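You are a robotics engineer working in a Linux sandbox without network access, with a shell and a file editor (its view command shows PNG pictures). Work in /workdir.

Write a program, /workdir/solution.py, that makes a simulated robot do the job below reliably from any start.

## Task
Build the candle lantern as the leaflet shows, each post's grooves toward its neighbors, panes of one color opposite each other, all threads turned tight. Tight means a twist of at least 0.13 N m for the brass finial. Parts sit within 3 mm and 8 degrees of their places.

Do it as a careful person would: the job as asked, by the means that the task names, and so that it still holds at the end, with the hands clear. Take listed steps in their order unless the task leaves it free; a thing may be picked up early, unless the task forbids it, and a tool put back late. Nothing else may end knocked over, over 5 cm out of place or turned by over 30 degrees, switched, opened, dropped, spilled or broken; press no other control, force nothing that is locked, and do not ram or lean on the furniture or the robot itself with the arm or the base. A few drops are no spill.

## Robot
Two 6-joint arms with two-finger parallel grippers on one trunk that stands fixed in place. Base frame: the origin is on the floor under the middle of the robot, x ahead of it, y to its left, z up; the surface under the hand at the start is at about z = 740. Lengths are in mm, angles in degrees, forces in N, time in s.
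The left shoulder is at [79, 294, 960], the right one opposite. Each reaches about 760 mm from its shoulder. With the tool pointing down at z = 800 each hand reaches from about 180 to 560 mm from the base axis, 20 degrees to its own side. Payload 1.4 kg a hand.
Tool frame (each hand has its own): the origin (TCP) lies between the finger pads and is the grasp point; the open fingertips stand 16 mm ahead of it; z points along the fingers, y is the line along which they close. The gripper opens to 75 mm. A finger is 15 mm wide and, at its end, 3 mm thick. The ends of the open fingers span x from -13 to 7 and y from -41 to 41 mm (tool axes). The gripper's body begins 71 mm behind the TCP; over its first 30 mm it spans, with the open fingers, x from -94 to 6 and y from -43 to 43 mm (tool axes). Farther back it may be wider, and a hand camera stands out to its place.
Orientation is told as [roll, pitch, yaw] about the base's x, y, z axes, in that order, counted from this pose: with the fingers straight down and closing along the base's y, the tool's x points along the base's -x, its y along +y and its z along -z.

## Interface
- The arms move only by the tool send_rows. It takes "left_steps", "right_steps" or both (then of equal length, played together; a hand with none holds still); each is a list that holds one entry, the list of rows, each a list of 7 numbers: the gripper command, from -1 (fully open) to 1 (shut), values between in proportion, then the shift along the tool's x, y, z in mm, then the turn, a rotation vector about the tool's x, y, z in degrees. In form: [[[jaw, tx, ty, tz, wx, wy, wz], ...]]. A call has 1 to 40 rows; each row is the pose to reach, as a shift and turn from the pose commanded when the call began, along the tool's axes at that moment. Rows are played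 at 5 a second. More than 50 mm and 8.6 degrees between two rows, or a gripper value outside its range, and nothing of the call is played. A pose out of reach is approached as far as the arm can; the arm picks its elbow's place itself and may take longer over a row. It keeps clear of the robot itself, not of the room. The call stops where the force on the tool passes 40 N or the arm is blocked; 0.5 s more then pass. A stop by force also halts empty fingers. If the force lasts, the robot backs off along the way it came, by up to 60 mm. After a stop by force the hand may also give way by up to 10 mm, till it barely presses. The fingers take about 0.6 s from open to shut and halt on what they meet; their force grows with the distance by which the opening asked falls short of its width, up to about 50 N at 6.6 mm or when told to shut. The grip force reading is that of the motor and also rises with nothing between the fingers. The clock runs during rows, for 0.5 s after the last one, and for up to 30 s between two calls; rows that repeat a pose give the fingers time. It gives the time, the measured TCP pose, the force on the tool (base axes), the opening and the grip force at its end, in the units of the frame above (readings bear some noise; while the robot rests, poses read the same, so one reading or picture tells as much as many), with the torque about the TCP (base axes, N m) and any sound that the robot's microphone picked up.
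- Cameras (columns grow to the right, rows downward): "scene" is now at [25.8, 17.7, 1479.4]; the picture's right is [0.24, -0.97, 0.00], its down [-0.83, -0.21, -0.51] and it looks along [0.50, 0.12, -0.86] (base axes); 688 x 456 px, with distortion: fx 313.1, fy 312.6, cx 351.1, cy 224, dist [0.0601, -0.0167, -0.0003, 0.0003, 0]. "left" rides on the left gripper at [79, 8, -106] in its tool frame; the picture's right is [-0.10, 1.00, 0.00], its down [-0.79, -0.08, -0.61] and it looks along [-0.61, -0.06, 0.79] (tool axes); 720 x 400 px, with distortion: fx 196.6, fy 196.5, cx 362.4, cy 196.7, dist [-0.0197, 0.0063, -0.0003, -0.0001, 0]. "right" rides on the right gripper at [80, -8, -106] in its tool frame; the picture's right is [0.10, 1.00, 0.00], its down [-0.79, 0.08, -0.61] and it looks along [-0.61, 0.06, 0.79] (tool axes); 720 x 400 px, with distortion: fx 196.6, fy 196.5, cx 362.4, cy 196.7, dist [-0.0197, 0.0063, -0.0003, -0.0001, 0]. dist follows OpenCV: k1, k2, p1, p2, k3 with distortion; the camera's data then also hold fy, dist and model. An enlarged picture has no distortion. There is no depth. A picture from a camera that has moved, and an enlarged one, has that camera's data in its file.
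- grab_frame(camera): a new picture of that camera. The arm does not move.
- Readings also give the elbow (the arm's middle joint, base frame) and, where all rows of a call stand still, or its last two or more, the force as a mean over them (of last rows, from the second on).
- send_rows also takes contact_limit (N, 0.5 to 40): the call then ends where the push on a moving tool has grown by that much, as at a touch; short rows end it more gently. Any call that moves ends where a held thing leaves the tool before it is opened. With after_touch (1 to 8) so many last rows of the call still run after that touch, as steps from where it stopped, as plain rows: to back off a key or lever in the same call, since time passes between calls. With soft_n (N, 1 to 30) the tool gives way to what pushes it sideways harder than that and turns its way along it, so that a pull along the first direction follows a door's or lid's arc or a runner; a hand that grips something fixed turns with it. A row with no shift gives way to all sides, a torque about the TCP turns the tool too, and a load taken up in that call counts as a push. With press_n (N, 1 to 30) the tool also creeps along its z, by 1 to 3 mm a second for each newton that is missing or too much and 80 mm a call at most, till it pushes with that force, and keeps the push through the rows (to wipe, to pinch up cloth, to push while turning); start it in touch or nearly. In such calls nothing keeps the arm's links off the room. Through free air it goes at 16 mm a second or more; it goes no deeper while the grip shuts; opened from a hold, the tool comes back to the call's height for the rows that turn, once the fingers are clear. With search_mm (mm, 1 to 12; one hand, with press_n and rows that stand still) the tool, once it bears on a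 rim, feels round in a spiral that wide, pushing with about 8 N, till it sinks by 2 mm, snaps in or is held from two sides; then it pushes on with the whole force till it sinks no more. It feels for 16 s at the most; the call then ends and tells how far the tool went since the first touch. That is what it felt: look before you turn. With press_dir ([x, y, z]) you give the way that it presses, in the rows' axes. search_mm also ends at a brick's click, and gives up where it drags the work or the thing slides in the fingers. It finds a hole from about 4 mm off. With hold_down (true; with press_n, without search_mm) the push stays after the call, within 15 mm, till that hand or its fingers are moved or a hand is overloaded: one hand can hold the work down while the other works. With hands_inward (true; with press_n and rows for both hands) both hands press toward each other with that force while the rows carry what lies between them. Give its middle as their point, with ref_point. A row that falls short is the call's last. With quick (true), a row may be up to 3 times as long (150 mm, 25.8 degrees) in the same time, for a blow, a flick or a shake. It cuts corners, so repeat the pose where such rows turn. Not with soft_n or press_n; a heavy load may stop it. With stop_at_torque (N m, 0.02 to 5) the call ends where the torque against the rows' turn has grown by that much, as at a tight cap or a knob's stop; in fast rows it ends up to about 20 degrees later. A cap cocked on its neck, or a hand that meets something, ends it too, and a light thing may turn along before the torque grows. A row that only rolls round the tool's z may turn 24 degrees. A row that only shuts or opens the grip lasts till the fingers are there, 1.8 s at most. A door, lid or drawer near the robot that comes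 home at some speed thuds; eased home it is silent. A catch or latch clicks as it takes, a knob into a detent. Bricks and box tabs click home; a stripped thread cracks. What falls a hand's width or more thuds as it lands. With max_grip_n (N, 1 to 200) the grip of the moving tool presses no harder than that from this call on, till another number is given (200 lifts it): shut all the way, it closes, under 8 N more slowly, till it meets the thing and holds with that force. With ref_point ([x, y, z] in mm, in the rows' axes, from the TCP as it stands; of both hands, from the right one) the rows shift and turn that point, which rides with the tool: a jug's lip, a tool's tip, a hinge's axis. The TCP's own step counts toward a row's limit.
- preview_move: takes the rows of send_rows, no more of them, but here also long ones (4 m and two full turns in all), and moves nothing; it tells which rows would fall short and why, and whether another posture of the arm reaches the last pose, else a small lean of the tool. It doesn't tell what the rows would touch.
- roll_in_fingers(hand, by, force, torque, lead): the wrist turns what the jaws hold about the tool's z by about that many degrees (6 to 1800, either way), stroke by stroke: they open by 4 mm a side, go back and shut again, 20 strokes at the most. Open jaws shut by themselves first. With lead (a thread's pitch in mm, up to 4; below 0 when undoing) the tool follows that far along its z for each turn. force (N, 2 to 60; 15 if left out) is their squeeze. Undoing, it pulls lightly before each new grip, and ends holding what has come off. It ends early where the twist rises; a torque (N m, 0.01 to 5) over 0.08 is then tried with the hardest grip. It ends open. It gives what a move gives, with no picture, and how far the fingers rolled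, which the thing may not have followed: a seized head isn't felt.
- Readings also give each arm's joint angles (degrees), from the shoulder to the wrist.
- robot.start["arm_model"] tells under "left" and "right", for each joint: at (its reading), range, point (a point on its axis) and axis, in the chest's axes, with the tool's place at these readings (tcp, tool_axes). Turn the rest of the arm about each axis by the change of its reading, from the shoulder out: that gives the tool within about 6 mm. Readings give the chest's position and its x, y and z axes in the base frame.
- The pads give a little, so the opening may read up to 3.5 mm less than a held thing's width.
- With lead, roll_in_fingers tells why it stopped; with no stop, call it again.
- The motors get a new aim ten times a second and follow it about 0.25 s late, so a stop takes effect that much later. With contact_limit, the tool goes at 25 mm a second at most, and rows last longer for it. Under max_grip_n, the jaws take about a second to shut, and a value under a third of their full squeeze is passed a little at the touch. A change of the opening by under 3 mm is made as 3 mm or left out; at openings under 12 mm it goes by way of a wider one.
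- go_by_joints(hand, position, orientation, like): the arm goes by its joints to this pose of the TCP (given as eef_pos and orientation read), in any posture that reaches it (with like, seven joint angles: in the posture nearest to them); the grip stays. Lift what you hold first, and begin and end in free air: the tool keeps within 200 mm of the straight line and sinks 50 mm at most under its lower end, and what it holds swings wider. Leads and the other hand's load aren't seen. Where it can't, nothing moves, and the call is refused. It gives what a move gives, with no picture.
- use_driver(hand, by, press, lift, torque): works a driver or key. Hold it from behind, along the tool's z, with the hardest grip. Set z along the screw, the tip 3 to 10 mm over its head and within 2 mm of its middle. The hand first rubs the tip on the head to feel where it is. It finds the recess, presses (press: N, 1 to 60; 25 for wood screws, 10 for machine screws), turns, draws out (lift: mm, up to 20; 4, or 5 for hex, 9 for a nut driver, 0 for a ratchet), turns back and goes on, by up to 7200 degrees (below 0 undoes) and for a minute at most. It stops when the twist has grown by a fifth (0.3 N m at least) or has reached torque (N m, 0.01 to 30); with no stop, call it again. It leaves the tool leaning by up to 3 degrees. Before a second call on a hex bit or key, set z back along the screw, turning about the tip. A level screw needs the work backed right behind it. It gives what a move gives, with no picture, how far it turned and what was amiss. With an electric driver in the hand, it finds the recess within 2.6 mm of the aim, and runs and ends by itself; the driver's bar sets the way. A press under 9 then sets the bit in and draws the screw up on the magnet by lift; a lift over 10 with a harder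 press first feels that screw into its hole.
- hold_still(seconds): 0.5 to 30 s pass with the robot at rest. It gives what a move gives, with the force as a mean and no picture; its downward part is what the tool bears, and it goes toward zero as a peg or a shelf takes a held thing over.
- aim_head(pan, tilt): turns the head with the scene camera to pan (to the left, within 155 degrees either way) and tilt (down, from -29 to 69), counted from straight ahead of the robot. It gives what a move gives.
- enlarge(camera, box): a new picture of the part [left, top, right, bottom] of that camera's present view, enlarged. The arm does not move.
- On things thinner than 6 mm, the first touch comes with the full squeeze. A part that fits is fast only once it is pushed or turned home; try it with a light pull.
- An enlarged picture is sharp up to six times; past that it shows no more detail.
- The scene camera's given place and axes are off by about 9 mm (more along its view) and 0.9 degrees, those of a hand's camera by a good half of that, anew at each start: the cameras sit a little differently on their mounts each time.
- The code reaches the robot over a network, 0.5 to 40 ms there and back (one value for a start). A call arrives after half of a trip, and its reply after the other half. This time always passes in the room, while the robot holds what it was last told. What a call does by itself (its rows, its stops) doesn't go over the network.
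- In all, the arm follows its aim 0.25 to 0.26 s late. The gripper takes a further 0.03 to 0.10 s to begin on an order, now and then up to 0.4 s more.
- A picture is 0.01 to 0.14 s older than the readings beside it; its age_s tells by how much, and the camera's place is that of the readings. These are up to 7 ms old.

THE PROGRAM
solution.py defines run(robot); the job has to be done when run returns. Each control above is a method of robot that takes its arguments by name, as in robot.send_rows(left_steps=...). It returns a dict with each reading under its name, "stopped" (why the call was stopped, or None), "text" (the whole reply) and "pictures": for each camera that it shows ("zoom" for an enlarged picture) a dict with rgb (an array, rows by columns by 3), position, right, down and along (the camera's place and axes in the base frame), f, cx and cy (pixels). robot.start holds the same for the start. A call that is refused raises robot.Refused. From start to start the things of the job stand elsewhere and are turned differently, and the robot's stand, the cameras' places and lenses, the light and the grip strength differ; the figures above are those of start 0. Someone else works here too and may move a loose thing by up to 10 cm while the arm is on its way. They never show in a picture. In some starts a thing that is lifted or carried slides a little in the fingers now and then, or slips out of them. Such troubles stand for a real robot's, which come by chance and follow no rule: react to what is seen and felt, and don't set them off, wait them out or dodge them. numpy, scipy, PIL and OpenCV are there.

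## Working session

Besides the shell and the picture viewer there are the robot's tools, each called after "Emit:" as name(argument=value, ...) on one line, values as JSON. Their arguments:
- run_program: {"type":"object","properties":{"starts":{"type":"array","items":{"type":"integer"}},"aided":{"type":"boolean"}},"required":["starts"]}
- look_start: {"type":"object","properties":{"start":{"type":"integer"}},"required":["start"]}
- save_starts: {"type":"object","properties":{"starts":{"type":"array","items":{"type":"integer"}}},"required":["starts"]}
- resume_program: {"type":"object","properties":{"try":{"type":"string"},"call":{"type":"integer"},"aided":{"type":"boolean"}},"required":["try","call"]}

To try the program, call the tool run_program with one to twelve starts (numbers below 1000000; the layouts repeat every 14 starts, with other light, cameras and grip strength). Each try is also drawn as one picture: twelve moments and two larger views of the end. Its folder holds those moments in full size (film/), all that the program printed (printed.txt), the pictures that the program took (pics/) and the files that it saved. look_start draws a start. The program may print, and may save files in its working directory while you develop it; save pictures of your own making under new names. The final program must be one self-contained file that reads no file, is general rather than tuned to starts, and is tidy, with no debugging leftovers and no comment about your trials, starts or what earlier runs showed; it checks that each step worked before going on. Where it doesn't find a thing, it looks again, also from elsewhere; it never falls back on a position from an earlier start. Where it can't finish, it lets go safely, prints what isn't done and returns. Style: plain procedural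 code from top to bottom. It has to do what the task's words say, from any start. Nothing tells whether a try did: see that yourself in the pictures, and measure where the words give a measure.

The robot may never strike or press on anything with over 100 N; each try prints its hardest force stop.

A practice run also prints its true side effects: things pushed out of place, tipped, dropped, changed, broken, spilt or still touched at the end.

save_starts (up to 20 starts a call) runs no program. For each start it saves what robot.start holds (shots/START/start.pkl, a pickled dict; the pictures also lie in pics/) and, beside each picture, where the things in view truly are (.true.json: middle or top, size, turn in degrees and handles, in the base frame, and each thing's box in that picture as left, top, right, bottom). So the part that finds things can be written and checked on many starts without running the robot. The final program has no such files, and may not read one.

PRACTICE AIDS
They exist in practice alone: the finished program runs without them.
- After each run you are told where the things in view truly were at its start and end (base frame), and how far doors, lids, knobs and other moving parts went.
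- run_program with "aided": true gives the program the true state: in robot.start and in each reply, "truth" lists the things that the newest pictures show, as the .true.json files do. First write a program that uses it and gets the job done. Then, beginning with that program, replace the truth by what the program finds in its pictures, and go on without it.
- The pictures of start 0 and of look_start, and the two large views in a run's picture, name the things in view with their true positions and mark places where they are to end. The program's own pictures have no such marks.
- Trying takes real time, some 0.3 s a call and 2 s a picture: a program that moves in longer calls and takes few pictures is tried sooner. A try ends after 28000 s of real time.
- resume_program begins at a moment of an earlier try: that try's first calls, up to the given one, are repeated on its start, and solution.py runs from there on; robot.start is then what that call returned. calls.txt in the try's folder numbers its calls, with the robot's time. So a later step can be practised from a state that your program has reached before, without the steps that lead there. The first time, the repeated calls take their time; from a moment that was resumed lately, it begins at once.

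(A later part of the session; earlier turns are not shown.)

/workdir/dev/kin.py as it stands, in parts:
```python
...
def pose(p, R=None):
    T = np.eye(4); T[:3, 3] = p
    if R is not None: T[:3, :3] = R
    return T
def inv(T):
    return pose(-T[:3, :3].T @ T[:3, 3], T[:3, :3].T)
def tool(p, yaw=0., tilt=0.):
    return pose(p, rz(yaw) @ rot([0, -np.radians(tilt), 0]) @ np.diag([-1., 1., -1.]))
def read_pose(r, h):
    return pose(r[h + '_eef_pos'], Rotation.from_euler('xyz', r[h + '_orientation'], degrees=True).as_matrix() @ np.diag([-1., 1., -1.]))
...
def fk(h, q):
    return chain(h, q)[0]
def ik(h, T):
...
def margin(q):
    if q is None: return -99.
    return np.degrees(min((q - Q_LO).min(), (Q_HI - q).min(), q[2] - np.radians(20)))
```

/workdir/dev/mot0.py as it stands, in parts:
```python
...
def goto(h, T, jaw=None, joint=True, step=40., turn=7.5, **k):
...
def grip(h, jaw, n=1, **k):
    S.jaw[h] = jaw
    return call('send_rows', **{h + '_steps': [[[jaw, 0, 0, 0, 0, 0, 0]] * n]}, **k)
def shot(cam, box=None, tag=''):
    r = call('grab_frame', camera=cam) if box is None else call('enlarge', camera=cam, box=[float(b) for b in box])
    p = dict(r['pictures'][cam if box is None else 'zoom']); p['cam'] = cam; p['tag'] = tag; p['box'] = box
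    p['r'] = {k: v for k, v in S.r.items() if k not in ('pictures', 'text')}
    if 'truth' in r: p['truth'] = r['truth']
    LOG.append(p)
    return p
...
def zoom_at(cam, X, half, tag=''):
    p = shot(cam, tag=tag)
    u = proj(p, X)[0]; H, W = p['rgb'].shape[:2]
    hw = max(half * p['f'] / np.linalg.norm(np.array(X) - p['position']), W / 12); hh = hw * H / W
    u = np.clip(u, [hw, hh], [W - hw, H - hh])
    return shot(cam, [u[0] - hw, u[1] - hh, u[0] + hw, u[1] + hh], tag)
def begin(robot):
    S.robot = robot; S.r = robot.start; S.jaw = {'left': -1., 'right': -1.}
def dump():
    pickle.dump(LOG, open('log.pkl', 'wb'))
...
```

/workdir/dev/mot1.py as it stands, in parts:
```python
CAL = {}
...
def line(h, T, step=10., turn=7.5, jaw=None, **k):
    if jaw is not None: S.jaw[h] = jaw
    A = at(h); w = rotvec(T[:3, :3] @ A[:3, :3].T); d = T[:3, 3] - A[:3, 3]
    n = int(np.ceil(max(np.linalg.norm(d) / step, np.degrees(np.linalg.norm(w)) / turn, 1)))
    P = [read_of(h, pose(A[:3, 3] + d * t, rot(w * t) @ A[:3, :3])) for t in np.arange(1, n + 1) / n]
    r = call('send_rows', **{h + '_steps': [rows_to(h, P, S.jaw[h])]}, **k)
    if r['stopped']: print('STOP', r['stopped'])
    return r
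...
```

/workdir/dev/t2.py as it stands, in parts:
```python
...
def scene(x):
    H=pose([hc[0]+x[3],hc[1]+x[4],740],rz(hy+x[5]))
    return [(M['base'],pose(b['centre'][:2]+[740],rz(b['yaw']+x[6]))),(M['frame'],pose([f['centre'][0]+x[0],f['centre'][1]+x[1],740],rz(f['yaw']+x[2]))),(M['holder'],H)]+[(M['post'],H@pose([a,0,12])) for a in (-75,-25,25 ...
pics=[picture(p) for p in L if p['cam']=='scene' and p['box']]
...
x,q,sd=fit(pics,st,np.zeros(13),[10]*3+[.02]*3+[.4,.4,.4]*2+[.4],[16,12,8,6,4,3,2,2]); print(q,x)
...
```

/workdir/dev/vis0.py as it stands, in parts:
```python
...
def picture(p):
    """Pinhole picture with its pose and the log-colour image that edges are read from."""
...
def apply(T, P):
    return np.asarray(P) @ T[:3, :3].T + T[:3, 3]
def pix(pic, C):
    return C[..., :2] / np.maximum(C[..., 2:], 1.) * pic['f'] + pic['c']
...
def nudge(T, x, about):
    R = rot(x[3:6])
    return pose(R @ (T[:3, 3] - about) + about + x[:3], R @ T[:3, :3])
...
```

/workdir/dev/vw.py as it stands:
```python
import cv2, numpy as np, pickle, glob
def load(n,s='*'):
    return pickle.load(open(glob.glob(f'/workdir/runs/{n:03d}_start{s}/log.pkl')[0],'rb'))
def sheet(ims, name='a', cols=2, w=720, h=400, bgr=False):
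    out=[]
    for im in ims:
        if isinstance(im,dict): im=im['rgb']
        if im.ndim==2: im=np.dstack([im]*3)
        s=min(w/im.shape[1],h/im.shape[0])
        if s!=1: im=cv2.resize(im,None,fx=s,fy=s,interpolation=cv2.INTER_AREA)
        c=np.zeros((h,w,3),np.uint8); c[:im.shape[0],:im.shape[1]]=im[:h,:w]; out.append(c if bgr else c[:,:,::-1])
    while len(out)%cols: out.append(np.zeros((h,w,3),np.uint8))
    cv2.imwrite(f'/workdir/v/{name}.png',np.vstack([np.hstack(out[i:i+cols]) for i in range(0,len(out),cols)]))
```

Emit:
run_program(starts=[3], aided=true)

```text
start 3: the program ran to its end; ended at 37 s after 22 calls; force stops 0; side effects: none; picture: runs/010_start3/film.png
truly, at the start (base frame, mm): lantern base middle [509.0, 213.0, 820.0], turned -77.0 degrees; grooved post middle [548.0, 8.0, 814.0], turned -88.0 degrees; grooved post middle [550.0, -42.0, 814.0], turned -88.0 degrees; grooved post middle [552.0, -92.0, 814.0], turned -88.0 degrees; grooved post middle [554.0, -142.0, 814.0], turned -88.0 degrees; candle cup middle [292.0, 303.0, 749.0], turned -80.0 degrees; pillar candle middle [336.0, 212.0, 774.0], turned 8.0 degrees; pink pane middle [466.0, 407.0, 808.0], turned -79.0 degrees; teal pane middle [554.0, 424.0, 808.0], turned -79.0 degrees; pink pane middle [515.0, 416.0, 808.0], turned -79.0 degrees; teal pane middle [603.0, 434.0, 808.0], turned -79.0 degrees; top frame middle [415.0, -46.0, 745.0], turned -90.0 degrees; brass finial middle [297.0, -108.0, 752.0], turned 146.0 degrees; brass finial middle [622.0, -32.0, 752.0], turned 122.0 degrees; brass finial middle [280.0, 67.0, 752.0], turned -166.0 degrees; brass finial middle [459.0, -191.0, 752.0], turned -170.0 degrees
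truly, at the end (base frame, mm): lantern base middle [509.0, 213.0, 820.0], turned -77.0 degrees; grooved post middle [553.0, 10.0, 814.0], turned -82.0 degrees; grooved post middle [560.0, -40.0, 814.0], turned -82.0 degrees; grooved post middle [567.0, -89.0, 814.0], turned -82.0 degrees; grooved post middle [575.0, -139.0, 814.0], turned -82.0 degrees; candle cup middle [292.0, 303.0, 749.0], turned -80.0 degrees; pillar candle middle [336.0, 212.0, 774.0], turned 8.0 degrees; pink pane middle [480.0, 411.0, 808.0], turned -79.0 degrees; teal pane middle [569.0, 427.0, 808.0], turned -79.0 degrees; pink pane middle [530.0, 420.0, 808.0], turned -79.0 degrees; teal pane middle [619.0, 437.0, 808.0], turned -79.0 degrees; top frame middle [415.0, -46.0, 745.0], turned -90.0 degrees; brass finial middle [297.0, -108.0, 752.0], turned 146.0 degrees; brass finial middle [622.0, -32.0, 752.0], turned 122.0 degrees; brass finial middle [280.0, 67.0, 752.0], turned -166.0 degrees; brass finial middle [459.0, -191.0, 752.0], turned -170.0 degrees
low        t17 [420.6 397.5 756.9] F [1.0, -1.2, 0.9] M [-0.04, 0.01, 0.02] w 0.0 43.4 [] []
push       t21 [450.  403.9 757.3] F [-4.9, -1.0, 4.1] M [0.01, 0.01, -0.02] w 0.0 44.4 [] []
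   truth pane [([480.0, 411.0, 808.0], -79.0, 4), ([569.0, 427.0, 808.0], -79.0, 3), ([530.0, 420.0, 808.0], -79.0, 3), ([619.0, 437.0, 808.0], -79.0, 4)]
low        t30 [ 493.3 -116.2  756.1] F [-1.1, -1.2, 0.7] M [-0.01, 0.03, -0.03] w 0.0 39.3 [] []
push       t34 [ 525.9 -116.9  757.8] F [-0.9, -1.0, 2.1] M [0.0, -0.06, 0.0] w 0.0 38.5 [] []
   truth grooved [([553.0, 10.0, 814.0], -82.0, 0), ([560.0, -40.0, 814.0], -82.0, 0), ([567.0, -89.0, 814.0], -82.0, 0), ([575.0, -139.0, 814.0], -82.0, 0)]
```

```bash
cd /workdir
python -c "
import sys; sys.path.insert(0,'dev')
from vw import *
L=load(10)
print([(p['cam'],p['box'],p['rgb'].shape,round(p['f'])) for p in L]); print(L[0].keys())
sheet([L[0],L[1],L[2],L[4]],'a')
"; cat runs/010_start3/calls.txt | head -8 | cut -c1-200
```

```text
[('left', [200, 0, 520, 178], (399, 720, 3), 433), ('left', [200, 0, 520, 178], (399, 720, 3), 433), ('left', [200, 0, 520, 178], (399, 720, 3), 433), ('scene', None, (456, 688, 3), 322), ('scene', [np.float64(194.89016001761073), np.float64(106.11242203311548), np.float64(310.3878428527694), np.float64(182.66321181920904)], (452, 688, 3), 1906)]
dict_keys(['position', 'right', 'down', 'along', 'f', 'cx', 'cy', 'age_s', 'rgb', 'cam', 'tag', 'box', 'r', 'truth'])
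1 2.5 s send_rows
2 5.0 s send_rows
3 5.0 s enlarge
4 8.5 s send_rows
5 8.5 s enlarge
6 10.9 s send_rows
7 10.9 s enlarge
8 12.8 s send_rows
```

View /workdir/v/a.png

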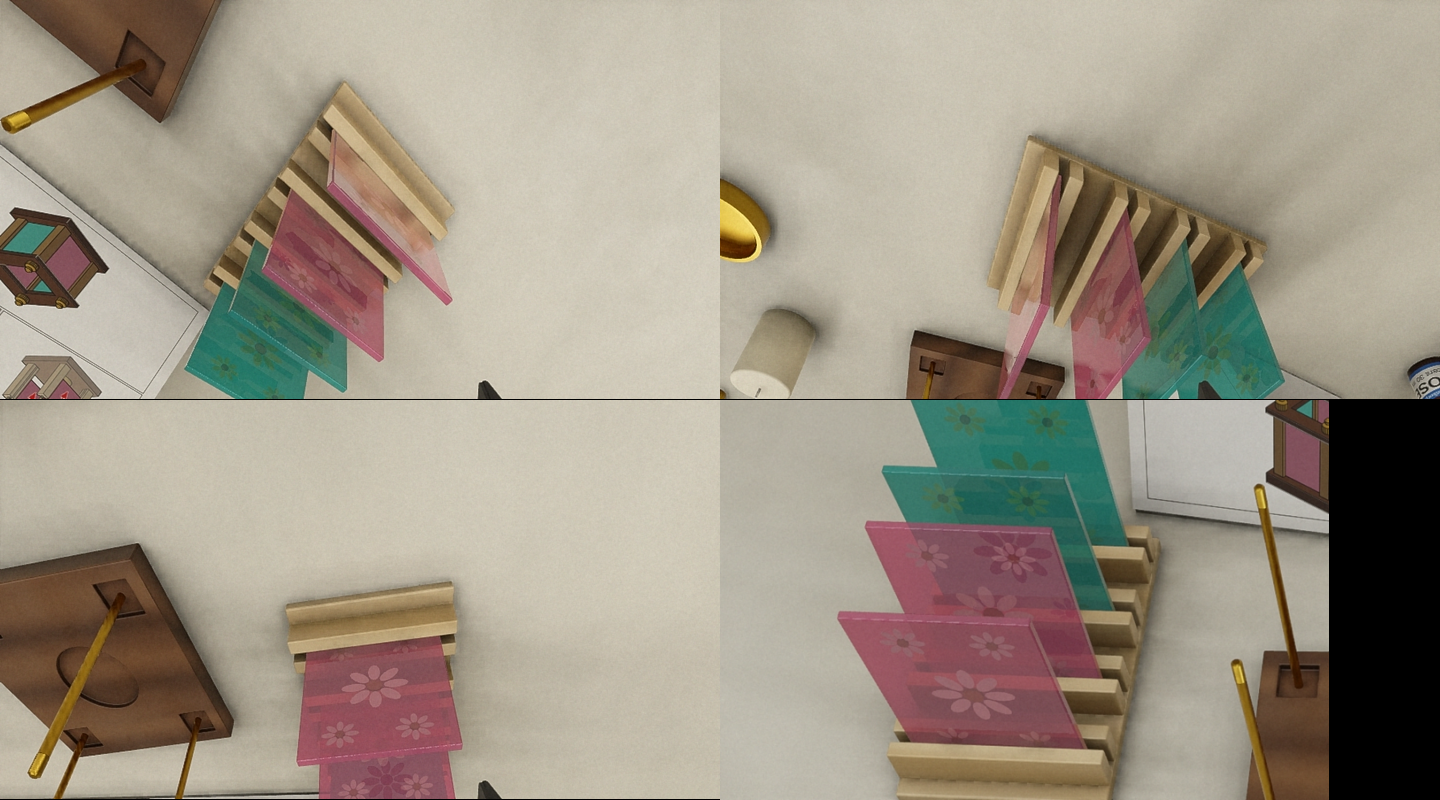

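```bash
cd /workdir; python -c "
import sys; sys.path.insert(0,'dev')
from vw import *
import glob
for f in sorted(glob.glob('runs/*/log.pkl')):
    L=pickle.load(open(f,'rb'))
    from collections import Counter
    print(f,Counter((p['cam'],p['tag']) for p in L))
"; cat dev/e3.py | head -40
```

```text
runs/004_start5/log.pkl Counter({('left', 'panes'): 4, ('left', 'frame'): 4, ('left', 'rod'): 4, ('right', 'post'): 4, ('scene', ''): 3, ('left', 'candle'): 2, ('left', 'cup'): 2, ('left', 'finial'): 2, ('left', 'base'): 2})
runs/005_start3/log.pkl Counter({('left', 'small'): 30, ('right', 'small'): 30, ('left', 'far'): 26, ('right', 'far'): 26, ('scene', 'base'): 2, ('scene', 'frame'): 2, ('scene', 'posts'): 2, ('scene', ''): 1})
runs/005_start5/log.pkl Counter({('left', 'small'): 30, ('right', 'small'): 30, ('left', 'far'): 26, ('right', 'far'): 26, ('scene', 'base'): 2, ('scene', 'frame'): 2, ('scene', 'posts'): 2, ('scene', ''): 1})
runs/006_start3/log.pkl Counter({('right', 'side'): 12, ('left', 'pre'): 2, ('scene', 'pre'): 2, ('left', 'held'): 2, ('left', 'over'): 2})
runs/008_start3/log.pkl Counter({('scene', 'lift'): 2, ('scene', 'fingers'): 2})
runs/010_start3/log.pkl Counter({('left', 'rack'): 3, ('scene', 'rack'): 2})
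def run(robot):
    begin(robot); np.set_printoptions(suppress=True)
    CAL['left'] = np.array([-0.56, 0.16, -0.27, 1.04, -1.13, -1.87, .79, .36, -3.49]); CAL['right'] = np.array([-.24, .3, .24, -.51, -.21, -.26, -2.06, .7, 2.26])
    h = 'left'
    go('right', tool([330, -330, 1000], 60, 30))
    go(h, tool([280, 67, 900], -45), jaw=jaw_for(40))
    line(h, tool([280, 67, 790], -45), step=25); settle(h, tool([280, 67, 790], -45)); rep(h, 'above')
    zoom_at(h, [280, 67, 755], 50, 'pre')
    line(h, tool([280, 67, 758], -45)); rep(h, 'down'); settle(h, tool([280, 67, 758], -45)); rep(h, 'down')
    zoom_at('scene', [280, 67, 755], 50, 'pre')
    grip(h, 1, max_grip_n=25); rep(h, 'grip'); grip(h, 1, 3); rep(h, 'grip')
    line(h, tool([280, 67, 950], -45), step=25); rep(h, 'lift')
    zoom_at(h, at(h)[:3, 3], 40, 'held')
    X = np.array([449, 250.5, 0])
    go(h, tool(X + [0, 0, 945], 0)); line(h, tool(X + [0, 0, 922], 0)); settle(h, tool(X + [0, 0, 922], 0)); rep(h, 'over'); tr('finial', X)
    zoom_at(h, X + [0, 0, 905], 40, 'over')
    go('right', tool([360, 60, 930], 60, 50)); zoom_at('right', X + [0, 0, 920], 60, 'side')
    for z in (918, 916, 914, 912, 910):
        line(h, tool(X + [0, 0, z], 0)); rep(h, 'z%d' % z)
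    tr('finial', X); tr('base'); zoom_at('right', X + [0, 0, 920], 60, 'side')
    for i in range(4):
        call('roll_in_fingers', hand=h, by=360, force=15, torque=.2, lead=.8); rep(h, 'roll'); tr('finial', X); tr('base')
        zoom_at('right', X + [0, 0, 920], 60, 'side')
    dump()
```

```bash
cd /workdir/dev; cat > e7.py <<'E'
def run(robot):
    begin(robot); np.set_printoptions(suppress=True)
    CAL['left'] = np.array([-0.56, 0.16, -0.27, 1.04, -1.13, -1.87, .79, .36, -3.49]); CAL['right'] = np.array([-.24, .3, .24, -.51, -.21, -.26, -2.06, .7, 2.26])
    h = 'right'
    goto('left', tool([60, 580, 1020], 90, 30))
    for jaw in (-1, 0, .6, 1):
        grip(h, jaw, 2); shot(h, [255, 150, 470, 270], 'tips'); shot(h, None, 'wide')
    for jaw in (-1, 1):
        grip(h, jaw, 2)
        for f, q5, q6 in ((90, 90, 0), (90, 90, 90), (90, 90, -90), (90, 90, 45), (90, 90, -45), (120, 90, 0), (120, 90, 90), (120, 90, -90), (120, 140, 0), (120, 140, 70), (120, 140, -70), (120, 40, 0), (120, 40, 70), (120, 40, -70), (60, 90, 0), (60, 90, 90), (150, 120, 30), (150, 60, -30)):
            q = np.radians([20, -25, 130, f - 105, q5, q6])
            T = fk(h, q)
            if T[2, 3] < 930: print('low', T[2, 3]); continue
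            goto(h, T); zoom_at('scene', (T @ [-20, 0, -90, 1])[:3], 230, 'hull%d' % jaw)
    dump()
E
python - <<'E'
exec(open('kin.py').read())
for f, q5, q6 in ((90, 90, 0),(120, 90, 0), (120, 140, 0),(60,90,0),(150,120,30),(150, 60, -30)):
    print(fk('right',np.radians([20, -25, 130, f - 105, q5, q6]))[:3,3].round())
print(margin(ik('left',tool([60, 580, 1020], 90, 30))))
import pickle; c=pickle.load(open('cal3.pkl','rb')); print(type(c), c.keys() if isinstance(c,dict) else [np.shape(x) for x in c])
E
cat t2.py | head -50
```

```text
[ 437. -163. 1150.]
[ 386. -181. 1035.]
[ 381. -319. 1065.]
[ 427. -166. 1276.]
[ 310. -278.  976.]
[ 266. -157.  976.]
33.4822701538401
<class 'list'> [(), (), (), (), (), (), (), (), (), (), (), (), (), (), (), (), (), (), (), (), (), (), (), (), (), (), (), (), (), (), (), (), (), (), (), (), (), (), (), (), (), (), (), (), (), (), (), (), (), (), (), (), (), (), (), (), (), (), (), (), (), (), (), (), (), (), (), (), (), (), (), (), (), (), (), (), (), (), (), (), (), (), (), (), (), (), (), (), (), (), (), (), (), (), (), (), (), (), (), (), (), (), (), (), (), (), (), (), (), (), (), ()]
from vis0 import *; from vw import *
import sys
np.set_printoptions(precision=2,suppress=True,linewidth=160)
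M=models(G); S=int(sys.argv[1]); N=int(sys.argv[2])
L=load(N,S)
import json
tr=json.load(open(f'/workdir/shots/{S}/pics/000_scene.true.json'))['things']
g=lambda n:[t for t in tr if n in t['name']]
b,f=g('base')[0],g('frame')[0]; hc=np.mean([t['centre'] for t in g('grooved')],0); hy=g('grooved')[0]['yaw']
def scene(x):
    H=pose([hc[0]+x[3],hc[1]+x[4],740],rz(hy+x[5]))
    return [(M['base'],pose(b['centre'][:2]+[740],rz(b['yaw']+x[6]))),(M['frame'],pose([f['centre'][0]+x[0],f['centre'][1]+x[1],740],rz(f['yaw']+x[2]))),(M['holder'],H)]+[(M['post'],H@pose([a,0,12])) for a in (-75,-25,25,75)]
pics=[picture(p) for p in L if p['cam']=='scene' and p['box']]
cam=coarse(pics[1],pics[1]['T'],scene(np.zeros(7))[1:2],60,3.,(-1,0,1))
st=lambda x:([nudge(cam,x[:6],cam[:3,3])]*3,scene(x[6:]))
x,q,sd=fit(pics,st,np.zeros(13),[10]*3+[.02]*3+[.4,.4,.4]*2+[.4],[16,12,8,6,4,3,2,2]); print(q,x)
th=scene(x[6:]); out=[]; ims=[]
for p in L:
    if p['cam']=='scene': continue
    pic=picture(p); pic['rgb']=pic['rgb']; best=None
    try:
        c=coarse(pic,pic['T'],th,35,4.,(-6,-4,-2,0,2,4,6))
        y,q,sd=fit([pic],lambda y:([nudge(c,y,c[:3,3])],th),np.zeros(6),[15]*3+[.05]*3,[5,4,3,3,2,2,1.5,1.2],step=3.)
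    except Exception as e: print('x'); continue
    c=nudge(c,y,c[:3,3]); out.append(dict(h=p['cam'],tag=p['tag'],r=p['r'],read=pic['T'],true=c,q=q,sd=sd))
    ims.append(draw(pic,c,th,3))
pickle.dump(out,open(f'cal{S}.pkl','wb'))
sheet(ims[:6],'a')
for o in out[:18]: print(o['h'],o['tag'],round(o['q'],2),o['true'][:3,3]-o['read'][:3,3],np.degrees(rotvec(o['read'][:3,:3].T@o['true'][:3,:3])),o['sd'][:3].max().round(2))
```

```bash
cd /workdir/dev; sed -i 's/q = np.radians(\[20, -25, 130, f - 105, q5, q6\])/q = np.radians([-25, -25, 130, f - 105, q5, q6])/; s/\[20, -25, 130/[-25, -25, 130/' e7.py; python - <<'E'
exec(open('kin.py').read())
for a in (-25,25):
  print(fk('right',np.radians([a, -25, 130, 0, 90, 0]))[:3,3].round())
E
sed -i 's/np.radians(\[-25, -25, 130/np.radians([25, -25, 130/' e7.py; cat kin.py mot0.py mot1.py e7.py > ../solution.py
```

```text
[ 406. -461. 1089.]
[ 406. -139. 1089.]
```

Emit:
run_program(starts=[3])

```text
start 3: the program ran to its end; ended at 140 s after 123 calls; force stops 0; side effects: none; picture: runs/011_start3/film.png
truly, at the start (base frame, mm): lantern base middle [509.0, 213.0, 820.0], turned -77.0 degrees; grooved post middle [548.0, 8.0, 814.0], turned -88.0 degrees; grooved post middle [550.0, -42.0, 814.0], turned -88.0 degrees; grooved post middle [552.0, -92.0, 814.0], turned -88.0 degrees; grooved post middle [554.0, -142.0, 814.0], turned -88.0 degrees; candle cup middle [292.0, 303.0, 749.0], turned -80.0 degrees; pillar candle middle [336.0, 212.0, 774.0], turned 8.0 degrees; pink pane middle [466.0, 407.0, 808.0], turned -79.0 degrees; teal pane middle [554.0, 424.0, 808.0], turned -79.0 degrees; pink pane middle [515.0, 416.0, 808.0], turned -79.0 degrees; teal pane middle [603.0, 434.0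, 808.0], turned -79.0 degrees; top frame middle [415.0, -46.0, 745.0], turned -90.0 degrees; brass finial middle [297.0, -108.0, 752.0], turned 146.0 degrees; brass finial middle [622.0, -32.0, 752.0], turned 122.0 degrees; brass finial middle [280.0, 67.0, 752.0], turned -166.0 degrees; brass finial middle [459.0, -191.0, 752.0], turned -170.0 degrees
truly, at the end (base frame, mm): lantern base middle [509.0, 213.0, 820.0], turned -77.0 degrees; grooved post middle [548.0, 8.0, 814.0], turned -88.0 degrees; grooved post middle [550.0, -42.0, 814.0], turned -88.0 degrees; grooved post middle [552.0, -92.0, 814.0], turned -88.0 degrees; grooved post middle [554.0, -142.0, 814.0], turned -88.0 degrees; candle cup middle [292.0, 303.0, 749.0], turned -80.0 degrees; pillar candle middle [336.0, 212.0, 774.0], turned 8.0 degrees; pink pane middle [466.0, 407.0, 808.0], turned -79.0 degrees; teal pane middle [554.0, 424.0, 808.0], turned -79.0 degrees; pink pane middle [515.0, 416.0, 808.0], turned -79.0 degrees; teal pane middle [603.0, 434.0, 808.0], turned -79.0 degrees; top frame middle [415.0, -46.0, 745.0], turned -90.0 degrees; brass finial middle [297.0, -108.0, 752.0], turned 146.0 degrees; brass finial middle [622.0, -32.0, 752.0], turned 122.0 degrees; brass finial middle [280.0, 67.0, 752.0], turned -166.0 degrees; brass finial middle [459.0, -191.0, 752.0], turned -170.0 degrees
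```

```bash
cd /workdir; python -c "
import sys; sys.path.insert(0,'dev')
from vw import *
L=load(11)
H=[p for p in L if p['box'] and 'hull' in p['tag']]
print(len(H))
sheet([L[0],L[2],L[6],L[1]],'a')
sheet([H[i] for i in (0,1,5,6,7,9,23,24,25)],'b',cols=3,w=520,h=345)
"
```

```text
36
```

View /workdir/v/a.png

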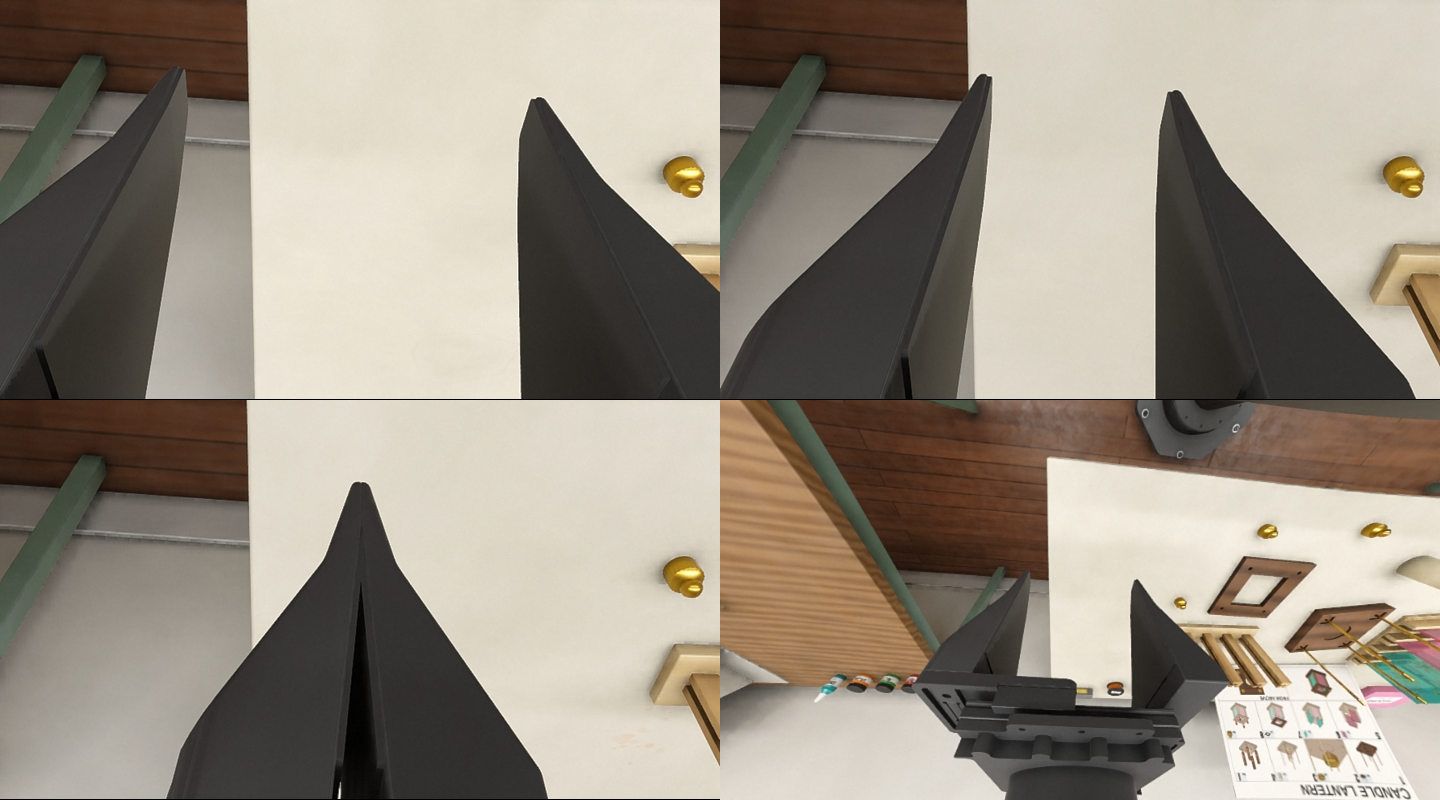

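View /workdir/v/b.png

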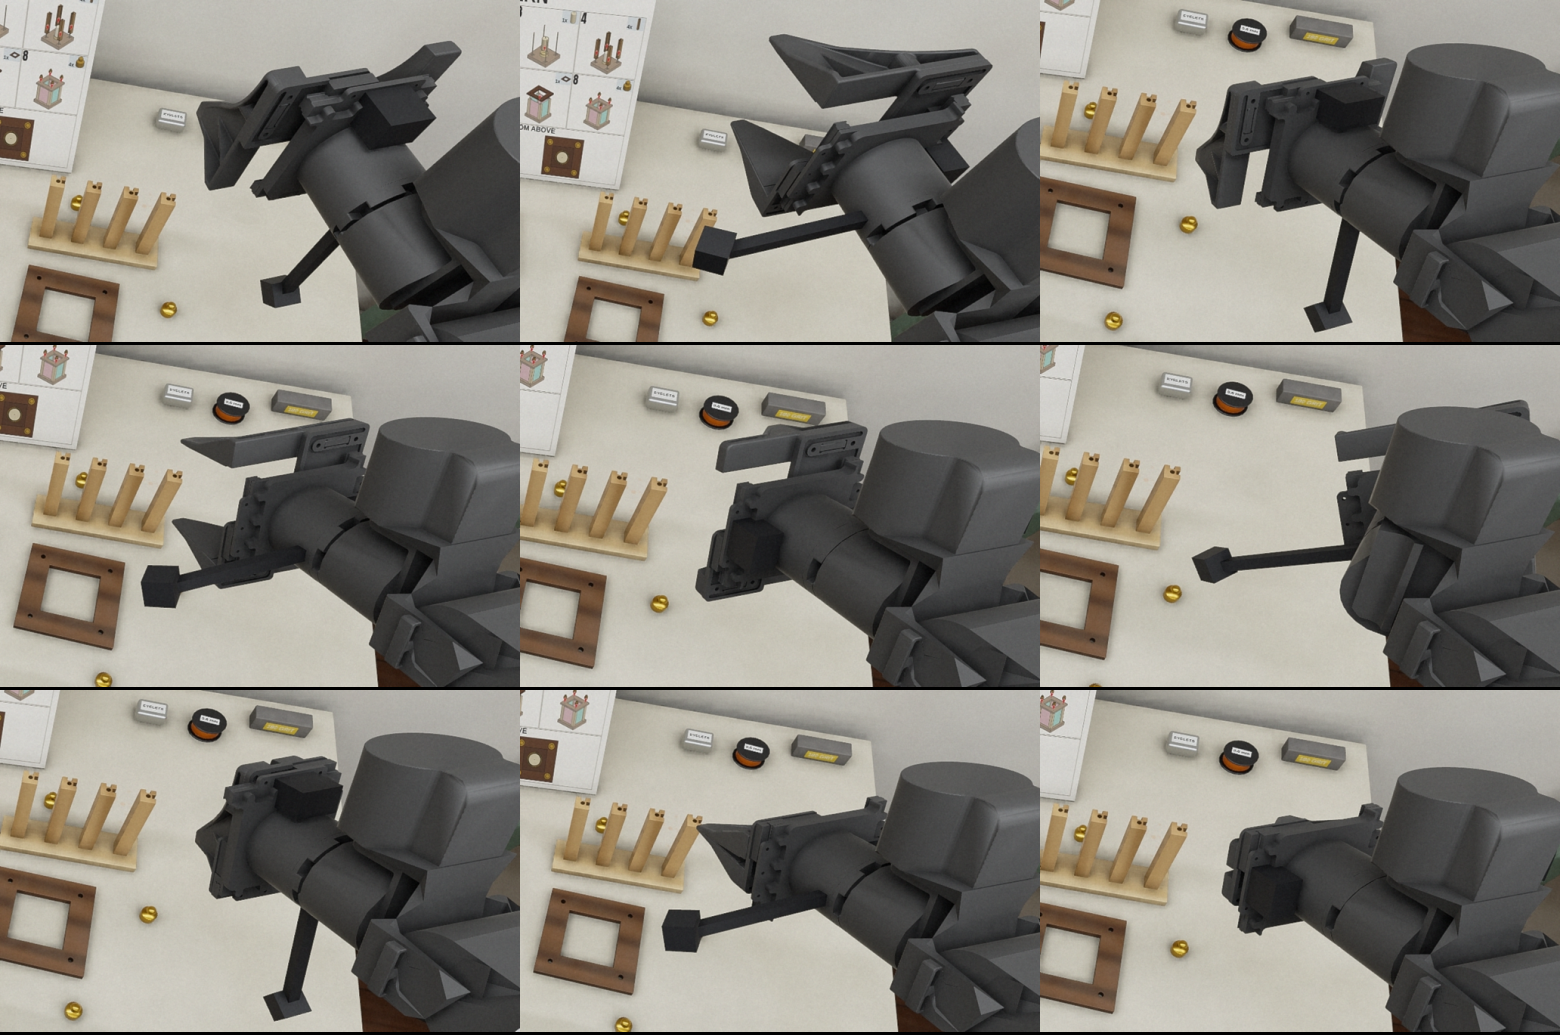

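```bash
cd /workdir/dev; cat > t6.py <<'E'
import sys; sys.argv=['',3,5]
src=open('t2.py').read().split("th=scene(x[6:])")[0]; exec(src)
cam=nudge(cam,x[:6],cam[:3,3])
L=load(11); c=np.array([-.24, .3, .24, -.51, -.21, -.26, -2.06, .7, 2.26])
print(cam[:3,3]-pics[0]['T'][:3,3], L[8]['position']-pics[0]['T'][:3,3])
g=np.stack(np.meshgrid(np.arange(-130,111,2.),np.arange(-100,101,2.),np.arange(-220,31,2.),indexing='ij'),-1); P=g.reshape(-1,3)
out=[]
for tag in ('hull-1','hull1'):
    cnt=np.zeros(len(P),int)
    for p in L:
        if p['tag']==tag and p['box']:
            T=pose(c[6:])@fk('right',ik('right',read_pose(p['r'],'right'))+np.radians(c[:6])); pic=picture(p)
            u=np.round(pix(pic,apply(inv(cam)@T,P))).astype(int); H,W=p['rgb'].shape[:2]
            m=cv2.erode((p['rgb'].max(2)>135).astype(np.uint8),np.ones((3,3)))
            ok=(u[:,0]>=0)&(u[:,0]<W)&(u[:,1]>=0)&(u[:,1]<H)
            cnt[ok]+=m[u[ok,1],u[ok,0]]
    V=(cnt<1).reshape(g.shape[:3]); np.save(f'{tag}.npy',V)
    for ax in (1,0):
        im=np.where(V.any(ax),60,255).astype(np.uint8).T
        im=cv2.cvtColor(cv2.resize(im,None,fx=5,fy=5,interpolation=0),cv2.COLOR_GRAY2RGB)
        o=130 if ax==1 else 100
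        for k in range(-120,121,20):
            cv2.line(im,(int((k+o)*2.5+2),0),(int((k+o)*2.5+2),700),(255,0,0) if k==0 else (0,160,255),1)
        for k in range(-220,21,20): cv2.line(im,(0,int((k+220)*2.5+2)),(700,int((k+220)*2.5+2)),(255,0,0) if k==0 else (0,160,255),1)
        out.append(im)
    print(tag)
    for z in list(range(16,-130,-8))+[-140,-160]:
        s=V[:,:,(z+220)//2].copy(); s[(20+130)//2:]=0
        i,j=np.nonzero(s)
        if len(i): print(z,'x',i.min()*2-130,i.max()*2-130,'y',j.min()*2-100,j.max()*2-100, end=' | ')
    print()
sheet(out,'a',cols=4,w=400,h=420)
E
python t6.py
```

```text
0.8442982456140351 [13.7  -1.37 -4.82  0.01  0.01 -0.01  0.01 -0.3  -0.25 -0.02 -0.21  0.18 -0.19]
[13.7  -1.27 -4.82] [0.  0.1 0. ]
hull-1
8 x -8 8 y -42 42 | 0 x -16 8 y -40 44 | -8 x -24 10 y -42 46 | -16 x -32 14 y -46 48 | -24 x -40 8 y -50 52 | -32 x -48 10 y -52 54 | -40 x -66 12 y -56 56 | -48 x -82 12 y -60 60 | -56 x -94 12 y -60 62 | -64 x -96 10 y -60 62 | -72 x -94 8 y -62 62 | -80 x -94 8 y -44 54 | -88 x -94 -2 y -44 48 | -96 x -94 -8 y -30 32 | -104 x -94 -8 y -28 30 | -112 x -76 -16 y -28 28 | -120 x -72 -8 y -28 28 | -128 x -76 18 y -28 28 | -140 x -90 -16 y -44 28 | -160 x -100 -16 y -88 28 | 
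hull1
8 x -10 8 y -2 4 | 0 x -16 8 y -6 6 | -8 x -24 12 y -12 10 | -16 x -32 14 y -8 12 | -24 x -40 16 y -12 14 | -32 x -50 14 y -14 18 | -40 x -64 14 y -20 22 | -48 x -76 12 y -24 26 | -56 x -94 10 y -26 30 | -64 x -94 10 y -34 34 | -72 x -94 8 y -42 42 | -80 x -94 8 y -42 42 | -88 x -94 -2 y -38 40 | -96 x -94 -8 y -28 32 | -104 x -94 -8 y -28 30 | -112 x -76 -16 y -28 28 | -120 x -72 -8 y -28 28 | -128 x -76 18 y -30 28 | -140 x -94 -16 y -44 28 | -160 x -98 -16 y -84 28 | 
```

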